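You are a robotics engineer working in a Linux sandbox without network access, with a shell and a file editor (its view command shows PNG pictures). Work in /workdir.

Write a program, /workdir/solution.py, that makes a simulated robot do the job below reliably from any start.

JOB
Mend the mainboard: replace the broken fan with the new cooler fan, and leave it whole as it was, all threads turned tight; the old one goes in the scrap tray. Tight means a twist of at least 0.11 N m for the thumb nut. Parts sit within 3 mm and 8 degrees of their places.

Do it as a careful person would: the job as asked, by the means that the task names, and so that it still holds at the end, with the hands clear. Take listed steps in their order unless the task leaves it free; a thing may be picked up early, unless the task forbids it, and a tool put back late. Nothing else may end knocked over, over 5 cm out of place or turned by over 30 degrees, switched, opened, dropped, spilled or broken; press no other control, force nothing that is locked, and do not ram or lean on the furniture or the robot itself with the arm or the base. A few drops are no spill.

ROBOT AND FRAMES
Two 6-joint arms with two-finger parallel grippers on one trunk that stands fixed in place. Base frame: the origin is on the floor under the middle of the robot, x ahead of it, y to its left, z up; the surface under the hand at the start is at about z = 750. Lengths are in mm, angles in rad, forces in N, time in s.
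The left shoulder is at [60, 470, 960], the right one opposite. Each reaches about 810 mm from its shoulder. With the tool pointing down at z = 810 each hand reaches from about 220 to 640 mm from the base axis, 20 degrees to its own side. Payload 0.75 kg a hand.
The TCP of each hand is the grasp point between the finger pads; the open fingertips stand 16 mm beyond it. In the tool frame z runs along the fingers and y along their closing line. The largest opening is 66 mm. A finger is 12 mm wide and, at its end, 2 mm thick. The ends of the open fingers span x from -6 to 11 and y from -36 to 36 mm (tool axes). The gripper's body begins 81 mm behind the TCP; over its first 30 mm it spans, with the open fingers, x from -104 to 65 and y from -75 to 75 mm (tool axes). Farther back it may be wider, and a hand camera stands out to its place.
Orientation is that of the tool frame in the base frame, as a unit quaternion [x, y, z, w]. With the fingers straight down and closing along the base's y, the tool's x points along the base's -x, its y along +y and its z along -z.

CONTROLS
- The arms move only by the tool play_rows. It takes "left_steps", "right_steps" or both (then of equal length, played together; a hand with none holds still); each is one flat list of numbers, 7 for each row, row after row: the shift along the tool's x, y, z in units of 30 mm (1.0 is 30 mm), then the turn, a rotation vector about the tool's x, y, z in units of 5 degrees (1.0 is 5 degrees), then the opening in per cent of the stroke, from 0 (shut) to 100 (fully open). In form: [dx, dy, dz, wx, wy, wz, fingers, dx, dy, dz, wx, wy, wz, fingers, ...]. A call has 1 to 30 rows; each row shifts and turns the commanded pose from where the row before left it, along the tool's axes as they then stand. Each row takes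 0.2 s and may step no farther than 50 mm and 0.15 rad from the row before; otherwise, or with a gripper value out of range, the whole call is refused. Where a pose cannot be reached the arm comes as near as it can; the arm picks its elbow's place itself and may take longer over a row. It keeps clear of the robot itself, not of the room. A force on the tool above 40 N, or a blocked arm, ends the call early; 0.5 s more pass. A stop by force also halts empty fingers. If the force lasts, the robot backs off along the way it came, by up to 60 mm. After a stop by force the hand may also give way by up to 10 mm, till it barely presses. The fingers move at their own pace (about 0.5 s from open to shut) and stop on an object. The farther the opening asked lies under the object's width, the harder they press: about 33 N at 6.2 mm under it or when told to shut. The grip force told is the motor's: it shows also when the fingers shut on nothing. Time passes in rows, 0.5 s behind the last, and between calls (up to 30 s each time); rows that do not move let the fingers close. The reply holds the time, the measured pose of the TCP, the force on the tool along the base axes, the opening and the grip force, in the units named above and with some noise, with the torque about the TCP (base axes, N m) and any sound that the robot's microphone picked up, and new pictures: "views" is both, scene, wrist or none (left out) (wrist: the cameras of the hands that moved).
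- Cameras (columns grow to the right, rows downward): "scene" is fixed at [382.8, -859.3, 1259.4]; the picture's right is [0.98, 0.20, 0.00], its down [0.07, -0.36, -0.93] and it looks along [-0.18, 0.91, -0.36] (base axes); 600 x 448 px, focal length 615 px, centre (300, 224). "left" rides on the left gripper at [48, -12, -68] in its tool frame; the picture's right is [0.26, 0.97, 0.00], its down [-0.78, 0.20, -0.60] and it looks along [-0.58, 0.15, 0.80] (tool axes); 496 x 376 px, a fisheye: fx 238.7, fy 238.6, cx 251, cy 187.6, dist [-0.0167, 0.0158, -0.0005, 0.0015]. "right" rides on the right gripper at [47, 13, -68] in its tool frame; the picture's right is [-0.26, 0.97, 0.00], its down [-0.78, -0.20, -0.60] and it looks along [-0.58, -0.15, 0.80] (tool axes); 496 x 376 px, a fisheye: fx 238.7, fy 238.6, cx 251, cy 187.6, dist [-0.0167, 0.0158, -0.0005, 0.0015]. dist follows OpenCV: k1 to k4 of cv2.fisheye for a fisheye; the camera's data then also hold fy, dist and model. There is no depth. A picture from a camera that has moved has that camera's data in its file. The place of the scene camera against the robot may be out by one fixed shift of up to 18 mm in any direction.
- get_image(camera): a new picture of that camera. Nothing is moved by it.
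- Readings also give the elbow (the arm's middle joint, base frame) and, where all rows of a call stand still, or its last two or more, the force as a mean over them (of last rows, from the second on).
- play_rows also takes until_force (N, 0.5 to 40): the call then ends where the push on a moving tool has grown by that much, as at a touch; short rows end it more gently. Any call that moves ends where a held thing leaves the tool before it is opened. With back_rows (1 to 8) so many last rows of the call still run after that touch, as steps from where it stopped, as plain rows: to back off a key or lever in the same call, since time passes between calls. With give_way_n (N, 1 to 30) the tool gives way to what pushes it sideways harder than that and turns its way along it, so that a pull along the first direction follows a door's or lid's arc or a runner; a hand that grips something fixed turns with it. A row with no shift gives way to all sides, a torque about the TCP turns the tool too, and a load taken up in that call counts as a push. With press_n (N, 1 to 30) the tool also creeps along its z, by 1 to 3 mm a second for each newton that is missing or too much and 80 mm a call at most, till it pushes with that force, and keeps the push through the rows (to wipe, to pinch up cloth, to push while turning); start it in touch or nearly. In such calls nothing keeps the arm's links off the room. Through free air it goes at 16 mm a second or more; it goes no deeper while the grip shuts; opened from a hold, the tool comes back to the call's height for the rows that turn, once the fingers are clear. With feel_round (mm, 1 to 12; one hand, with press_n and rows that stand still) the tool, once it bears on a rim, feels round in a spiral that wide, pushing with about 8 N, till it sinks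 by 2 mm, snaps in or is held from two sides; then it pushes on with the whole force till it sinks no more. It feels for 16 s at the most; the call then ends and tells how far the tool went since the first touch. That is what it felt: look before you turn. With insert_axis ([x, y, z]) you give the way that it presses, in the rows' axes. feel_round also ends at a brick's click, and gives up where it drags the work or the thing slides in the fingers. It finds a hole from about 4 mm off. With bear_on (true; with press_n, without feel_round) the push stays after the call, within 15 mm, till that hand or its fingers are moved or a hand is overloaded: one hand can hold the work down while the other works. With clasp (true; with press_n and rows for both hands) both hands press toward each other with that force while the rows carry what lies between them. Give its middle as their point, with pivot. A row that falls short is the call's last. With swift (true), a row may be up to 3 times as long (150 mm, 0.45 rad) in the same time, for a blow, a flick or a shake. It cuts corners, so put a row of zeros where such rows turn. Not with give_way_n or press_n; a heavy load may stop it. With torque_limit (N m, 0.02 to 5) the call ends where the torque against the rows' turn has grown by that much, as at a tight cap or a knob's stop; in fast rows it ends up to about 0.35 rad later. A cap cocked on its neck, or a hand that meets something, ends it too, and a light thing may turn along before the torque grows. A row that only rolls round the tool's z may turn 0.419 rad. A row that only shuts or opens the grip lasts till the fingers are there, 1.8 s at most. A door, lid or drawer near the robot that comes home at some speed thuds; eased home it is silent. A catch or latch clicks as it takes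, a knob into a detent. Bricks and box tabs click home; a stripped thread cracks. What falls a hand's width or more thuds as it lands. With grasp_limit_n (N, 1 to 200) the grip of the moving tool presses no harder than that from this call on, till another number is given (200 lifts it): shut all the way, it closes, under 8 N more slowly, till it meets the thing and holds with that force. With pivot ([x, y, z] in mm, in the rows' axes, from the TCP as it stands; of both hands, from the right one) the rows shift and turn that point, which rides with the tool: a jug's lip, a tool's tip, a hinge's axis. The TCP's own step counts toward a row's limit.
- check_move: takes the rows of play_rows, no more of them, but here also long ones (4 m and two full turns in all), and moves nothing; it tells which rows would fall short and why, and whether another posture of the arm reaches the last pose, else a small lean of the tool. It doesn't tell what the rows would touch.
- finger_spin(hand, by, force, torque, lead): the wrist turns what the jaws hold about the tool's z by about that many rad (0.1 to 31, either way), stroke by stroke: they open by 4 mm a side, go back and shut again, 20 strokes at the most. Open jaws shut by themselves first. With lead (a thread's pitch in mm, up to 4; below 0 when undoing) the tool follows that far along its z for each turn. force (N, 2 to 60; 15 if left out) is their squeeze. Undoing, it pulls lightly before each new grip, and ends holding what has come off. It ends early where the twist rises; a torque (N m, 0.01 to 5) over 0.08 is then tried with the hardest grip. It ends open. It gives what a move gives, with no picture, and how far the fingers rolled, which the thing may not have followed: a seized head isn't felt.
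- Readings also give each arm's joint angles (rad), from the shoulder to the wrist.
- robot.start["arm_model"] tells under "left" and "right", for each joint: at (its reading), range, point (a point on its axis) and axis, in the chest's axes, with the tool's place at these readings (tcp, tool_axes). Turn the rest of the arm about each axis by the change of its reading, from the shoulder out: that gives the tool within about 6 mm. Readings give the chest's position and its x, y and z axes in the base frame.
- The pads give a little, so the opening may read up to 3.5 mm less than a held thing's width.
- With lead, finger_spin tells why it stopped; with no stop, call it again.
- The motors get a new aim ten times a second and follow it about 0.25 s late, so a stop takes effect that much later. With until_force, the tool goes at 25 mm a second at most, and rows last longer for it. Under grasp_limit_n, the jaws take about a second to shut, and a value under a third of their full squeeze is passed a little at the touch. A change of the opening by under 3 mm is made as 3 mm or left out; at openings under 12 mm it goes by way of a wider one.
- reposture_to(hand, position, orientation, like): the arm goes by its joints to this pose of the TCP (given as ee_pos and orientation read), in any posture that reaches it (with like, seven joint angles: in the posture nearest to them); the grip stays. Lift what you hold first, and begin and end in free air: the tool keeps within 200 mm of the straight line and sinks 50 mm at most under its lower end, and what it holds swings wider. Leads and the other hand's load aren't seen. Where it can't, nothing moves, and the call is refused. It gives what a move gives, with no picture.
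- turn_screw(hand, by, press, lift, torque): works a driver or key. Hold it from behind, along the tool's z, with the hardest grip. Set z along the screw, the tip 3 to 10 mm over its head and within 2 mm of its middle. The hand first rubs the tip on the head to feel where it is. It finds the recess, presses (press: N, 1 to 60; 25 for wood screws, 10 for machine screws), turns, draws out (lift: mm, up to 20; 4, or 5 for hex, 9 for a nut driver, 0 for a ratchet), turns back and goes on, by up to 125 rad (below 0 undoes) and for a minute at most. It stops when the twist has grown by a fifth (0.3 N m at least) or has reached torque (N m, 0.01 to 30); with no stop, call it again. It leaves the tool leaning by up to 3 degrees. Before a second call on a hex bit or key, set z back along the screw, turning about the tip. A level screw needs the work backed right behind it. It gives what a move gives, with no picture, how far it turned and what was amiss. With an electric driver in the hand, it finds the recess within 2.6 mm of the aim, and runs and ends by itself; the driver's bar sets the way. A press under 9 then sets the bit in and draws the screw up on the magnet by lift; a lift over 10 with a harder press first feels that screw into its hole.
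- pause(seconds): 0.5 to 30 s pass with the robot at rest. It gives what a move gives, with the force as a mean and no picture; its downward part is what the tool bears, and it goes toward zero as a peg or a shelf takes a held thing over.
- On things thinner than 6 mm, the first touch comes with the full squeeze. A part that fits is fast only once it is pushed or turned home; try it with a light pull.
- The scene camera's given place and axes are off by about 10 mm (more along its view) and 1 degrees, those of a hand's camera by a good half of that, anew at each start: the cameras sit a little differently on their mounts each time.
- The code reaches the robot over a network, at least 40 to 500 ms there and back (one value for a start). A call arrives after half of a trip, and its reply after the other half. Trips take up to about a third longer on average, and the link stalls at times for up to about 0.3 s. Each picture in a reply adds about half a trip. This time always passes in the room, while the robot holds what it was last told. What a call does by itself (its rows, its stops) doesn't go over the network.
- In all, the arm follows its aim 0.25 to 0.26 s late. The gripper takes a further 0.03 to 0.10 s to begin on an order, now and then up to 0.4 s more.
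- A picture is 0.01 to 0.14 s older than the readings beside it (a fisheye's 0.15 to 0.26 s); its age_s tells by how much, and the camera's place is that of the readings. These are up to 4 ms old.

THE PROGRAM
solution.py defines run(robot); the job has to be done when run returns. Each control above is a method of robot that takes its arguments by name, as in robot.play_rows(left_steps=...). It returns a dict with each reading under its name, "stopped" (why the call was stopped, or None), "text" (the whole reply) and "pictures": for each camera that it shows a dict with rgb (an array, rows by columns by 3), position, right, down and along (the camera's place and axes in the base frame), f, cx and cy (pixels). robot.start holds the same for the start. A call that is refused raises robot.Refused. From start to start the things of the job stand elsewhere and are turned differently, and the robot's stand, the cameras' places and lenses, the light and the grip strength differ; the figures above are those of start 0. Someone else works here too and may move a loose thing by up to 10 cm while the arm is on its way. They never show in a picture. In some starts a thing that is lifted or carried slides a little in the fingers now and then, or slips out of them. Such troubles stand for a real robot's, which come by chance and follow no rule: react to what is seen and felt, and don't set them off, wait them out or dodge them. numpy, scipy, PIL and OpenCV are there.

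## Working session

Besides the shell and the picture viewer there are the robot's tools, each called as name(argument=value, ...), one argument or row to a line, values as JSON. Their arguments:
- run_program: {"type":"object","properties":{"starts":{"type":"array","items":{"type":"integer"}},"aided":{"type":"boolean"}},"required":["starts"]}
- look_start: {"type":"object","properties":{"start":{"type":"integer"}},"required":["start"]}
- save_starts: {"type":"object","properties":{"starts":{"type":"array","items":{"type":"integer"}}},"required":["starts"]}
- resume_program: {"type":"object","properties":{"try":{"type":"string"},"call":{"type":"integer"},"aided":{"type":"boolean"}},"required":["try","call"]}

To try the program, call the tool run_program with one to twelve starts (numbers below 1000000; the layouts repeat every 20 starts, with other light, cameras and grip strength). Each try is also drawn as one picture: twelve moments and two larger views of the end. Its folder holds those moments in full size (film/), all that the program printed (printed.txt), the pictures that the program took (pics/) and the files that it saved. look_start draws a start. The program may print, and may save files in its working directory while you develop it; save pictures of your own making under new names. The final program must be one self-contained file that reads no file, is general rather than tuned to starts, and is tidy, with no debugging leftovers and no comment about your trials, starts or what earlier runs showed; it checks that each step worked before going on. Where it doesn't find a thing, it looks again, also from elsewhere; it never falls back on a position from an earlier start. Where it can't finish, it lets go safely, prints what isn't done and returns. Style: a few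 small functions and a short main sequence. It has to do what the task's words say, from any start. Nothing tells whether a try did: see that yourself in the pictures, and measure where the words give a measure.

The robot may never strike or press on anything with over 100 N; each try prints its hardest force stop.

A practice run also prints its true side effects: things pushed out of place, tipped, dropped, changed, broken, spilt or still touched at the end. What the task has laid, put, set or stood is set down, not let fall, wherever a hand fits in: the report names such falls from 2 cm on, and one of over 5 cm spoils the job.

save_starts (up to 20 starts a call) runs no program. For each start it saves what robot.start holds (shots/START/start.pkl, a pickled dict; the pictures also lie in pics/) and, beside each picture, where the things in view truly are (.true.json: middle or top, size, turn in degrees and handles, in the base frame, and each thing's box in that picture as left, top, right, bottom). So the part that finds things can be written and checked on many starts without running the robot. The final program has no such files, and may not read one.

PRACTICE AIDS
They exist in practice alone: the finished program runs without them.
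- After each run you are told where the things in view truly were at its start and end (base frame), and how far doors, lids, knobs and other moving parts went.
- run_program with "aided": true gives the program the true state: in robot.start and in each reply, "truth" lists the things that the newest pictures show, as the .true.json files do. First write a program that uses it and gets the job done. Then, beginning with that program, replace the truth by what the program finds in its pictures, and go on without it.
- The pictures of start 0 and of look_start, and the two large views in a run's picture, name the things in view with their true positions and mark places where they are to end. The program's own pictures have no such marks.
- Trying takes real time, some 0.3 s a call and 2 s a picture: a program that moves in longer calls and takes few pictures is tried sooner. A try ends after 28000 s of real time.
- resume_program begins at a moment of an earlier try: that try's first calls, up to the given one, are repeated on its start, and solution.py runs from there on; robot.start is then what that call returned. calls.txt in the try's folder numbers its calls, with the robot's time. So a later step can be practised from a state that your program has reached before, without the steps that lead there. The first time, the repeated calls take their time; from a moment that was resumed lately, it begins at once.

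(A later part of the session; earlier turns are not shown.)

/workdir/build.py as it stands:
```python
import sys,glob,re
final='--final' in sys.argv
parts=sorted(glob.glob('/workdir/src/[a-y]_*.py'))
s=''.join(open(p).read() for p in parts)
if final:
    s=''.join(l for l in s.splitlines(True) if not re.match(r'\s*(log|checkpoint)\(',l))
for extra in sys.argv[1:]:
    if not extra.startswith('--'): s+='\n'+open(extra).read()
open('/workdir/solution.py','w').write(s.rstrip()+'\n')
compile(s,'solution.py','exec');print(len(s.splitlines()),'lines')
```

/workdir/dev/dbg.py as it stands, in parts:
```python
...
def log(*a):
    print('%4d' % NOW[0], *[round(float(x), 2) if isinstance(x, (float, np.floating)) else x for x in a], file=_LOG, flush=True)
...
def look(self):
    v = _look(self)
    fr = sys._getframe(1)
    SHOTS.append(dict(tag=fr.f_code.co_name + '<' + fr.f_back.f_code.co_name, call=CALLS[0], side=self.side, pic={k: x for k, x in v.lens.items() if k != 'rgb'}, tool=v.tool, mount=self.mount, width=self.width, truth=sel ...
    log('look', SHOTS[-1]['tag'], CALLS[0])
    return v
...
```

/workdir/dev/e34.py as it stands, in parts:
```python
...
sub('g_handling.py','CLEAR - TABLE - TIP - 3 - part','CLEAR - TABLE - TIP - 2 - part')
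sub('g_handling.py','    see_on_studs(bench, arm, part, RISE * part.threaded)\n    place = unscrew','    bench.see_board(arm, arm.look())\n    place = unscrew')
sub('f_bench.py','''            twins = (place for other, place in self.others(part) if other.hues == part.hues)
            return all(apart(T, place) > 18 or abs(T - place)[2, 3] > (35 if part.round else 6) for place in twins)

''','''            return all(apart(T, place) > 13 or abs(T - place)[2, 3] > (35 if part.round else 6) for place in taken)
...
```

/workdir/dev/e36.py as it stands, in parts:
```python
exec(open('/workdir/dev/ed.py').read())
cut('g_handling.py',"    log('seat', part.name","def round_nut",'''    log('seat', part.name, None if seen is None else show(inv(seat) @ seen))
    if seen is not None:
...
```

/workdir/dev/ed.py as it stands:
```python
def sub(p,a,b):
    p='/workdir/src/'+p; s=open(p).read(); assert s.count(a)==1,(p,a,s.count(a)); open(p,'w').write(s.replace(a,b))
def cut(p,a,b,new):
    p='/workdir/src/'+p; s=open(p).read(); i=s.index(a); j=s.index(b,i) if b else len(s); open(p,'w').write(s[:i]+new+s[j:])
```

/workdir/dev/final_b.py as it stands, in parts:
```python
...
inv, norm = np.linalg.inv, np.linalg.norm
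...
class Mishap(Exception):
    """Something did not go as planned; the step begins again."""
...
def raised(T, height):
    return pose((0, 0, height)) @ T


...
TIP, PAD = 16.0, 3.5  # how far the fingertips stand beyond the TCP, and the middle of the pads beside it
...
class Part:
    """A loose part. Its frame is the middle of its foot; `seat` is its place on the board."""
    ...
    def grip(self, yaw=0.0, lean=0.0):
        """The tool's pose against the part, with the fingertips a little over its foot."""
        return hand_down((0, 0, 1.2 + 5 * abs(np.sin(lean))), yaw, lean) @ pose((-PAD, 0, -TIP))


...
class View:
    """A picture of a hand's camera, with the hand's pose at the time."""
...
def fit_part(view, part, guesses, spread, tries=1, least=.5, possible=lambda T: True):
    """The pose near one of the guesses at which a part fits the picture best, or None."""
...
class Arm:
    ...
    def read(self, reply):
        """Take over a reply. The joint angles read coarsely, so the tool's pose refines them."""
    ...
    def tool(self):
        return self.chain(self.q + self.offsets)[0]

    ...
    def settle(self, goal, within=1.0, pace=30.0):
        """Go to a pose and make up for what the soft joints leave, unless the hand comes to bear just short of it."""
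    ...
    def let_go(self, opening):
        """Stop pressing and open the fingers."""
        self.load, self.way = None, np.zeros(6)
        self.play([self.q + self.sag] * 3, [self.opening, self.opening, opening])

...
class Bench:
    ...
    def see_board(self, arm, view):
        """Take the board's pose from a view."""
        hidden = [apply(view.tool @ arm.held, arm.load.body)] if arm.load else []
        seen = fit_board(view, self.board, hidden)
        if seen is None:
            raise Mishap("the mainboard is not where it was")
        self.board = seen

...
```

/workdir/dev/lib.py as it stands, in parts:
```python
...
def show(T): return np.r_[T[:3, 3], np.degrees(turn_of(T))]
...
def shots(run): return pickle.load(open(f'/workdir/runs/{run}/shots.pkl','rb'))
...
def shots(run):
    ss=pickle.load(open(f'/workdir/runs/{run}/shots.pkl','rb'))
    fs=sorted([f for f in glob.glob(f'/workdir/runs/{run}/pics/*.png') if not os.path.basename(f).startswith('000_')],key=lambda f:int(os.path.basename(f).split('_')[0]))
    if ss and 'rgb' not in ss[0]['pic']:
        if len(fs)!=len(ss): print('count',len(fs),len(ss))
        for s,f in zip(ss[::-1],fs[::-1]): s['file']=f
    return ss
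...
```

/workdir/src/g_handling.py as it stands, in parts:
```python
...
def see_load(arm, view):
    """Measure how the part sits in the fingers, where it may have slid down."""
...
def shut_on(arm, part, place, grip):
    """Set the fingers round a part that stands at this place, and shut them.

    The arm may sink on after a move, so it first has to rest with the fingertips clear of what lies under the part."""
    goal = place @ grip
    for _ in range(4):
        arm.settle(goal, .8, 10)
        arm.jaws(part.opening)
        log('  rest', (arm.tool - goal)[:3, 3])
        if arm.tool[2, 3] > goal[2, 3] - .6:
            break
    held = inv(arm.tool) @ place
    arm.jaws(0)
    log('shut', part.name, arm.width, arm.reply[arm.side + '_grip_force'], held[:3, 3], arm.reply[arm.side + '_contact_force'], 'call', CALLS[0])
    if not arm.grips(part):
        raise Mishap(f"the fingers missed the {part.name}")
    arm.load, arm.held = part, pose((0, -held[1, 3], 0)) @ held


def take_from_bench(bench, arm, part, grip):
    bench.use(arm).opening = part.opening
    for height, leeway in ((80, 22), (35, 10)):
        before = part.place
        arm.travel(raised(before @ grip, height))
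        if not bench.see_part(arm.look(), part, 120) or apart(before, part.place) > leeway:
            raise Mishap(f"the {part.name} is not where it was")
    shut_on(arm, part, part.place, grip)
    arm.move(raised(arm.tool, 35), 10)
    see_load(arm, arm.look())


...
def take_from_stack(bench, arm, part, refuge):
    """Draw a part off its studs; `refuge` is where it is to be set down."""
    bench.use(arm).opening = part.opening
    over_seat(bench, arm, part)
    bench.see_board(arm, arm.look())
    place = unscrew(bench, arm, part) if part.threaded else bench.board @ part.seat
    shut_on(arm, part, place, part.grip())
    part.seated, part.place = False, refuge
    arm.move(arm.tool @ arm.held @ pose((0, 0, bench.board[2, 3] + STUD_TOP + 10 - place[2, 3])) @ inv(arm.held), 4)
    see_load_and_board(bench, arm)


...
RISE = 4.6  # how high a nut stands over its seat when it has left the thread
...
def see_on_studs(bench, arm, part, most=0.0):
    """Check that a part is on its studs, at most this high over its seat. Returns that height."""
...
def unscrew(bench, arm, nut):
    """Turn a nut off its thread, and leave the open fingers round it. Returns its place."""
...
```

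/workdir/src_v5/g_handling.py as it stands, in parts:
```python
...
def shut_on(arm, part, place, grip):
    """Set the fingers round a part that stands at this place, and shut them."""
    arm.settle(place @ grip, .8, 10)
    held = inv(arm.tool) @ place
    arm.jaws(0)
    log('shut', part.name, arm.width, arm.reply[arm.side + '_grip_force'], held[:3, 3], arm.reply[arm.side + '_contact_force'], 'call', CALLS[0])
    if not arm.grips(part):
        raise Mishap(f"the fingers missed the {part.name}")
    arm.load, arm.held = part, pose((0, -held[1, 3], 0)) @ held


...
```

resume_program(
  try="047_start66",
  call=371,
)

```text
start 66: the program ran to its end; ended at 674 s after 0 calls; force stops 0; side effects: none; picture: runs/048_start66/film.png
truly, at the start (base frame, mm): mainboard middle [381.0, -109.0, 805.0], turned -76.0 degrees; cooler fan middle [427.0, 89.0, 757.0], turned -80.0 degrees; air duct middle [381.0, -109.0, 820.0], turned -76.0 degrees; dust filter middle [381.0, -109.0, 831.0], turned -76.0 degrees; fan grille middle [381.0, -109.0, 840.0], turned -76.0 degrees; brass spacer middle [357.0, -94.0, 849.0], turned -76.0 degrees; brass spacer middle [405.0, -124.0, 849.0], turned -76.0 degrees; thumb nut middle [357.0, -94.0, 860.0], turned -76.0 degrees; thumb nut middle [405.0, -124.0, 860.0], turned -76.0 degrees; broken fan middle [381.0, -109.0, 805.0], turned -76.0 degrees; scrap top [432.0, 186.0, 754.0], turned 82.0 degrees; scrap tray middle [432.0, 186.0, 765.0], turned 82.0 degrees; hard drive middle [592.0, -85.0, 760.0], turned -89.0 degrees; patch lead middle [603.0, 109.0, 753.0]; hard drive middle [593.0, -216.0, 760.0], turned -91.0 degrees
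truly, at the end (base frame, mm): mainboard middle [381.0, -109.0, 805.0], turned -76.0 degrees; cooler fan middle [427.0, 89.0, 757.0], turned -80.0 degrees; air duct middle [381.0, -109.0, 820.0], turned -77.0 degrees; dust filter middle [464.0, -346.0, 754.0], turned -76.0 degrees; fan grille middle [383.0, -346.0, 754.0], turned -76.0 degrees; brass spacer middle [454.0, -265.0, 755.0], turned -76.0 degrees; brass spacer middle [421.0, -305.0, 755.0], turned -76.0 degrees; thumb nut middle [374.0, -289.0, 756.0], turned -164.0 degrees; thumb nut middle [408.0, -265.0, 756.0], turned -113.0 degrees; broken fan middle [381.0, -109.0, 805.0], turned -77.0 degrees; scrap top [432.0, 186.0, 754.0], turned 82.0 degrees; hard drive middle [592.0, -85.0, 760.0], turned -89.0 degrees; hard drive middle [593.0, -216.0, 760.0], turned -91.0 degrees; scrap tray middle [432.0, 186.0, 765.0], turned 82.0 degrees; right patch plug middle [668.0, 10.0, 757.0], turned -90.0 degrees; patch lead middle [603.0, 109.0, 753.0]
truly, parts that move: dock clone button slides from 0 (shut) to 2 (open) mm: -0 at the start, -0 to -0 on the way, -0 at the end; label print button slides from 0 (shut) to 2 (open) mm: -0 at the start, -0 to -0 on the way, -0 at the end
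674.4 [385.7, -113.5, 825.6] [-0.151, 0.988, -0.022, -0.002] 62.9 [0.8, 1.0, -1.2] [0.843, 0.63, 0.0, 1.435, -0.035, 1.108, 0.555]
```

resume_program(
  try="047_start66",
  call=372,
)

```text
start 66: the program ran to its end; ended at 676 s after 0 calls; force stops 0; side effects: mb duct is still touched; mb fan worn is still touched; picture: runs/049_start66/film.png
truly, at the start (base frame, mm): mainboard middle [381.0, -109.0, 805.0], turned -76.0 degrees; cooler fan middle [427.0, 89.0, 757.0], turned -80.0 degrees; air duct middle [381.0, -109.0, 820.0], turned -76.0 degrees; dust filter middle [381.0, -109.0, 831.0], turned -76.0 degrees; fan grille middle [381.0, -109.0, 840.0], turned -76.0 degrees; brass spacer middle [357.0, -94.0, 849.0], turned -76.0 degrees; brass spacer middle [405.0, -124.0, 849.0], turned -76.0 degrees; thumb nut middle [357.0, -94.0, 860.0], turned -76.0 degrees; thumb nut middle [405.0, -124.0, 860.0], turned -76.0 degrees; broken fan middle [381.0, -109.0, 805.0], turned -76.0 degrees; scrap top [432.0, 186.0, 754.0], turned 82.0 degrees; scrap tray middle [432.0, 186.0, 765.0], turned 82.0 degrees; hard drive middle [592.0, -85.0, 760.0], turned -89.0 degrees; patch lead middle [603.0, 109.0, 753.0]; hard drive middle [593.0, -216.0, 760.0], turned -91.0 degrees
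truly, at the end (base frame, mm): mainboard middle [381.0, -109.0, 805.0], turned -76.0 degrees; cooler fan middle [427.0, 89.0, 757.0], turned -80.0 degrees; air duct middle [381.0, -109.0, 820.0], turned -77.0 degrees; dust filter middle [464.0, -346.0, 754.0], turned -76.0 degrees; fan grille middle [383.0, -346.0, 754.0], turned -76.0 degrees; brass spacer middle [454.0, -265.0, 755.0], turned -76.0 degrees; brass spacer middle [421.0, -305.0, 755.0], turned -76.0 degrees; thumb nut middle [374.0, -289.0, 756.0], turned -164.0 degrees; thumb nut middle [408.0, -265.0, 756.0], turned -113.0 degrees; broken fan middle [381.0, -109.0, 806.0], turned -77.0 degrees; scrap top [432.0, 186.0, 754.0], turned 82.0 degrees; hard drive middle [592.0, -85.0, 760.0], turned -89.0 degrees; hard drive middle [593.0, -216.0, 760.0], turned -91.0 degrees; scrap tray middle [432.0, 186.0, 765.0], turned 82.0 degrees; right patch plug middle [668.0, 10.0, 757.0], turned -90.0 degrees; patch lead middle [603.0, 109.0, 753.0]
675.7 [386.1, -114.0, 825.5] [-0.15, 0.988, -0.024, -0.001] 49.2 [3.6, 4.7, 0.6] [0.845, 0.63, 0.0, 1.435, -0.038, 1.108, 0.559]
```

```bash
cd /workdir && python3 build.py dev/dbg.py
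```

```text
1248 lines
```

run_program(
  starts=[66],
  aided=true,
)

```text
start 66: the program ran to its end; ended at 1745 s after 1078 calls; force stops 0; side effects: none; picture: runs/050_start66/film.png
truly, at the start (base frame, mm): mainboard middle [381.0, -109.0, 805.0], turned -76.0 degrees; cooler fan middle [427.0, 89.0, 757.0], turned -80.0 degrees; air duct middle [381.0, -109.0, 820.0], turned -76.0 degrees; dust filter middle [381.0, -109.0, 831.0], turned -76.0 degrees; fan grille middle [381.0, -109.0, 840.0], turned -76.0 degrees; brass spacer middle [357.0, -94.0, 849.0], turned -76.0 degrees; brass spacer middle [405.0, -124.0, 849.0], turned -76.0 degrees; thumb nut middle [357.0, -94.0, 860.0], turned -76.0 degrees; thumb nut middle [405.0, -124.0, 860.0], turned -76.0 degrees; broken fan middle [381.0, -109.0, 805.0], turned -76.0 degrees; scrap top [432.0, 186.0, 754.0], turned 82.0 degrees; scrap tray middle [432.0, 186.0, 765.0], turned 82.0 degrees; hard drive middle [592.0, -85.0, 760.0], turned -89.0 degrees; patch lead middle [603.0, 109.0, 753.0]; hard drive middle [593.0, -216.0, 760.0], turned -91.0 degrees
truly, at the end (base frame, mm): mainboard middle [380.0, -109.0, 805.0], turned -77.0 degrees; cooler fan middle [379.0, -109.0, 805.0], turned -77.0 degrees; air duct middle [379.0, -109.0, 820.0], turned -77.0 degrees; dust filter middle [379.0, -109.0, 831.0], turned -77.0 degrees; fan grille middle [379.0, -109.0, 840.0], turned -77.0 degrees; brass spacer middle [355.0, -94.0, 849.0], turned -77.0 degrees; brass spacer middle [404.0, -124.0, 849.0], turned -77.0 degrees; thumb nut middle [356.0, -94.0, 860.0], turned 154.0 degrees; thumb nut middle [404.0, -124.0, 860.0], turned 144.0 degrees; broken fan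 middle [432.0, 183.0, 761.0], turned -77.0 degrees; cross screwdriver middle [535.0, -505.0, 765.0], turned -86.0 degrees; scrap tray middle [432.0, 187.0, 765.0], turned 83.0 degrees; usb stick middle [600.0, -520.0, 754.0], turned -80.0 degrees; hard drive middle [592.0, -345.0, 760.0], turned -89.0 degrees; dock test button middle [659.0, -480.0, 777.0], slid to -0.0 (shut 0.0, open 2.0); dock erase button middle [659.0, -525.0, 777.0], slid to -0.0 (shut 0.0, open 2.0)
truly, parts that move: dock erase button slides from 0 (shut) to 2 (open) mm: -0 at the start, -0 to -0 on the way, -0 at the end; dock clone button slides from 0 (shut) to 2 (open) mm: -0 at the start, -0 to -0 on the way, -0 at the end; dock test button slides from 0 (shut) to 2 (open) mm: -0 at the start, -0 to -0 on the way, -0 at the end; label print button slides from 0 (shut) to 2 (open) mm: -0 at the start, -0 to -0 on the way, -0 at the end
The fan is replaced and both thumb nuts are tight.
```

```bash
cd /workdir && grep -E 'calibration|aligned' runs/050_start66/log.txt | cut -c1-160 | sed -n '9p;18,20p'; grep -A14 -E '===== lay_aside (grille|dust|air)|===== scrap' runs/050_start66/log.txt | grep -E '=====|rest|shut|settled|  fit|board' | cut -c1-150; cat > /tmp/q.py <<'EOF'
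exec(open('/workdir/dev/lib.py').read())
import json
S=shots('050_start66');s=[s for s in S if s['load']=='air duct'][0]
P={'air duct':Part("air duct", 25, 14, (0, 0, 62.6), (195, 255), 24),'filter':Part("dust filter", 25, 9, (0, 0, 76.6))}
for f,name in (('423','air duct'),('427','air duct'),('393','filter'),('397','filter')):
    pic=dict(s['pic']);pic['rgb']=np.array(Image.open(f'/workdir/runs/047_start66/pics/{f}_right.png').convert('RGB'))
    v=View(pic,s['tool'],s['mount'],49)
    T=fit_part(v,P[name],[v.tool@s['held']],[3, 3, 2, .02, .1, .03],tries=15)
    print(f,name,show(inv(v.tool)@T))
s=[s for s in S if s['load']=='air duct'][1];print(show(s['held']))
EOF
python3 /tmp/q.py
```

```text
  62   calibration [-0.   -0.27 -0.24  1.99 -1.31  2.69] [ 0.06 -3.69  0.95] 0.73 1.43 0.38
 124 aligned [-0.62  0.63] [-0.    0.38  1.24] [ 386.64 -108.51  750.75    0.      0.     13.14]
 556 ===== lay_aside grille call 288
 566   board 0.93 0 [-0.18 -0.14  0.48 -0.05  0.1   0.01]
 572   settled 3 [-0.3   0.58 -0.33] [-3.1 -2.2 -1.4]
 573   rest [-0.01  0.8  -0.23]
 575 shut grille 48.8 32.8 [ 3.66 -0.78 16.98] [-1.7, -2.8, -0.1] call 299
 578 look see_load_and_board<take_from_stack 301
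 578   fit grille 0.78 0 [ 1.66 -0.1  -0.85 -0.22 -0.56 -0.06]
 578   board 0.95 0 [ 0.52 -0.15  0.03 -0.05 -0.12  0.02]
 587   fit grille 0.86 0 [ 0.01 -0.04  0.    0.22  0.26  0.07]
 589   settled 1 [-0.26  1.81 -0.36] [-6.  -3.2  1.8]
 601 ===== lay_aside dust filter call 317
 611   board 0.94 0 [ 0.52 -0.15 -0.27 -0.03 -0.1   0.03]
 627   settled 11 [-0.28 -0.69  1.41] [-5.4 -6.3 -0.2]
 628   rest [-0.08 -0.38  1.64]
 630 shut dust filter 48.8 33.2 [ 3.3   0.38 18.85] [6.9, 7.1, 1.0] call 337
 635 look see_load_and_board<take_from_stack 339
 635   fit dust filter 0.87 0 [-0.01 -0.01  0.17 -0.18 -1.57 -0.37]
 635   board 0.96 0 [-0.37  0.18  0.19  0.14  0.13 -0.07]
 643   fit dust filter 0.89 0 [ 0.13 -0.02 -0.23  0.02 -0.05 -0.08]
 646   settled 1 [-0.11  1.58 -0.55] [2.7 0.2 2.5]
 659 ===== lay_aside air duct call 356
 669   board 0.93 0 [-0.04  0.14 -0.11 -0.09 -0.05  0.1 ]
 677   settled 5 [ 0.21 -0.54 -0.43] [-2.  -2.1 -4.2]
 679   rest [-1.38 -1.83 -2.1 ]
 680   settled 0 [0.54 0.36 0.01] [ 2.2  2.3 -3.6]
 681   rest [0.56 0.3  0.16]
 682 shut air duct 48.8 33.0 [ 4.12 -0.16 17.35] [3.8, 4.2, -0.1] call 371
 687 look see_load_and_board<take_from_stack 373
 687   fit air duct 0.85 0 [ 0.57 -0.1  -0.24 -0.32  0.11 -0.58]
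 687   board 0.96 0 [ 0.61 -0.65 -0.19  0.02 -0.   -0.15]
 696   fit air duct 0.81 0 [ 0.34 -0.11 -0.28 -0.12 -0.65  0.25]
 710 ===== scrap broken fan call 388
 731   board 0.94 0 [ 0.04  1.57  0.35  0.15 -0.12  0.05]
 734   settled 0 [-0.29  0.22 -0.66] [2.8 2.  3.9]
 736   rest [-1.34 -0.69 -0.84]
 747   settled 9 [-0.16  0.53 -0.23] [ 1.6  2.  -2.4]
 748   rest [ 0.84  1.45 -0.14]
 750 shut broken fan 48.8 32.9 [ 4.76 -1.26 17.01] [1.9, 2.3, 0.8] call 411
 756 look see_load_and_board<take_from_stack 413
 756   fit broken fan 0.83 0 [ 0.4  -0.15 -2.19 -0.45 -0.68 -0.38]
 756   board 0.95 0 [-0.41 -0.99 -0.91 -0.18  0.09  0.02]
423 air duct [  2.38  -0.23  15.56  -0.8  179.31   1.31]
427 air duct [  2.5   -0.21  15.57  -0.75 179.65   0.89]
393 filter [  3.58  -0.04  17.37   0.06 179.7    0.44]
397 filter [  3.41  -0.05  17.51  -0.16 179.56   0.55]
[   3.54   -0.1    17.59    0.84 -179.86   -0.44]
```

```bash
cd /workdir && cat > /tmp/e3.py <<'EOF'
exec(open('/workdir/dev/ed.py').read())
cut('g_handling.py','''    """Set the fingers round a part that stands at this place, and shut them.

''','''    held = inv(arm.tool) @ place
''','''    """Set the fingers round a part that stands at this place, and shut them."""
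    arm.settle(place @ grip, .8, 10)
''')
sub('g_handling.py','''def take_from_bench(bench, arm, part, grip):
''','''def shut_on_plate(arm, part, place, grip):
    """Grip a plate of the stack, anew till the fingertips are seen to end just above the plate under it."""
    for attempt in range(6):
        shut_on(arm, part, place, grip)
        with suppress(Mishap):
            see_load(arm, arm.look())
            log('  depth', part.name, attempt, arm.held[2, 3] - TIP)
            if -.6 < (arm.held - inv(grip))[2, 3] < 1 + attempt / 2:
                return
            place = raised(place, (arm.tool @ arm.held - place)[2, 3])
        arm.let_go(part.opening)
    raise Mishap(f"the fingers find no good hold on the {part.name}")


def take_from_bench(bench, arm, part, grip):
''')
sub('g_handling.py','''    bench.see_board(arm, arm.look())
    place = unscrew(bench, arm, part) if part.threaded else bench.board @ part.seat
    shut_on(arm, part, place, part.grip())
''','''    see_on_studs(bench, arm, part, RISE * part.threaded)
    place = unscrew(bench, arm, part) if part.threaded else bench.board @ part.seat
    (shut_on if part.round else shut_on_plate)(arm, part, place, part.grip())
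''')
EOF
python3 /tmp/e3.py && python3 build.py dev/dbg.py && sed -n '20,75p' src/g_handling.py
```

```text
1254 lines


def shut_on(arm, part, place, grip):
    """Set the fingers round a part that stands at this place, and shut them."""
    arm.settle(place @ grip, .8, 10)
    held = inv(arm.tool) @ place
    arm.jaws(0)
    log('shut', part.name, arm.width, arm.reply[arm.side + '_grip_force'], held[:3, 3], arm.reply[arm.side + '_contact_force'], 'call', CALLS[0])
    if not arm.grips(part):
        raise Mishap(f"the fingers missed the {part.name}")
    arm.load, arm.held = part, pose((0, -held[1, 3], 0)) @ held


def shut_on_plate(arm, part, place, grip):
    """Grip a plate of the stack, anew till the fingertips are seen to end just above the plate under it."""
    for attempt in range(6):
        shut_on(arm, part, place, grip)
        with suppress(Mishap):
            see_load(arm, arm.look())
            log('  depth', part.name, attempt, arm.held[2, 3] - TIP)
            if -.6 < (arm.held - inv(grip))[2, 3] < 1 + attempt / 2:
                return
            place = raised(place, (arm.tool @ arm.held - place)[2, 3])
        arm.let_go(part.opening)
    raise Mishap(f"the fingers find no good hold on the {part.name}")


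def take_from_bench(bench, arm, part, grip):
    bench.use(arm).opening = part.opening
    for height, leeway in ((80, 22), (35, 10)):
        before = part.place
        arm.travel(raised(before @ grip, height))
        if not bench.see_part(arm.look(), part, 120) or apart(before, part.place) > leeway:
            raise Mishap(f"the {part.name} is not where it was")
    shut_on(arm, part, part.place, grip)
    arm.move(raised(arm.tool, 35), 10)
    see_load(arm, arm.look())


def over_seat(bench, arm, part):
    arm.travel(raised(bench.board @ part.seat @ part.grip(), CLEAR - TABLE - TIP - 2 - part.seat[2, 3]))


def take_from_stack(bench, arm, part, refuge):
    """Draw a part off its studs; `refuge` is where it is to be set down."""
    bench.use(arm).opening = part.opening
    over_seat(bench, arm, part)
    see_on_studs(bench, arm, part, RISE * part.threaded)
    place = unscrew(bench, arm, part) if part.threaded else bench.board @ part.seat
    (shut_on if part.round else shut_on_plate)(arm, part, place, part.grip())
    part.seated, part.place = False, refuge
    arm.move(arm.tool @ arm.held @ pose((0, 0, bench.board[2, 3] + STUD_TOP + 10 - place[2, 3])) @ inv(arm.held), 4)
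    see_load_and_board(bench, arm)


def set_down(bench, arm, place):
```

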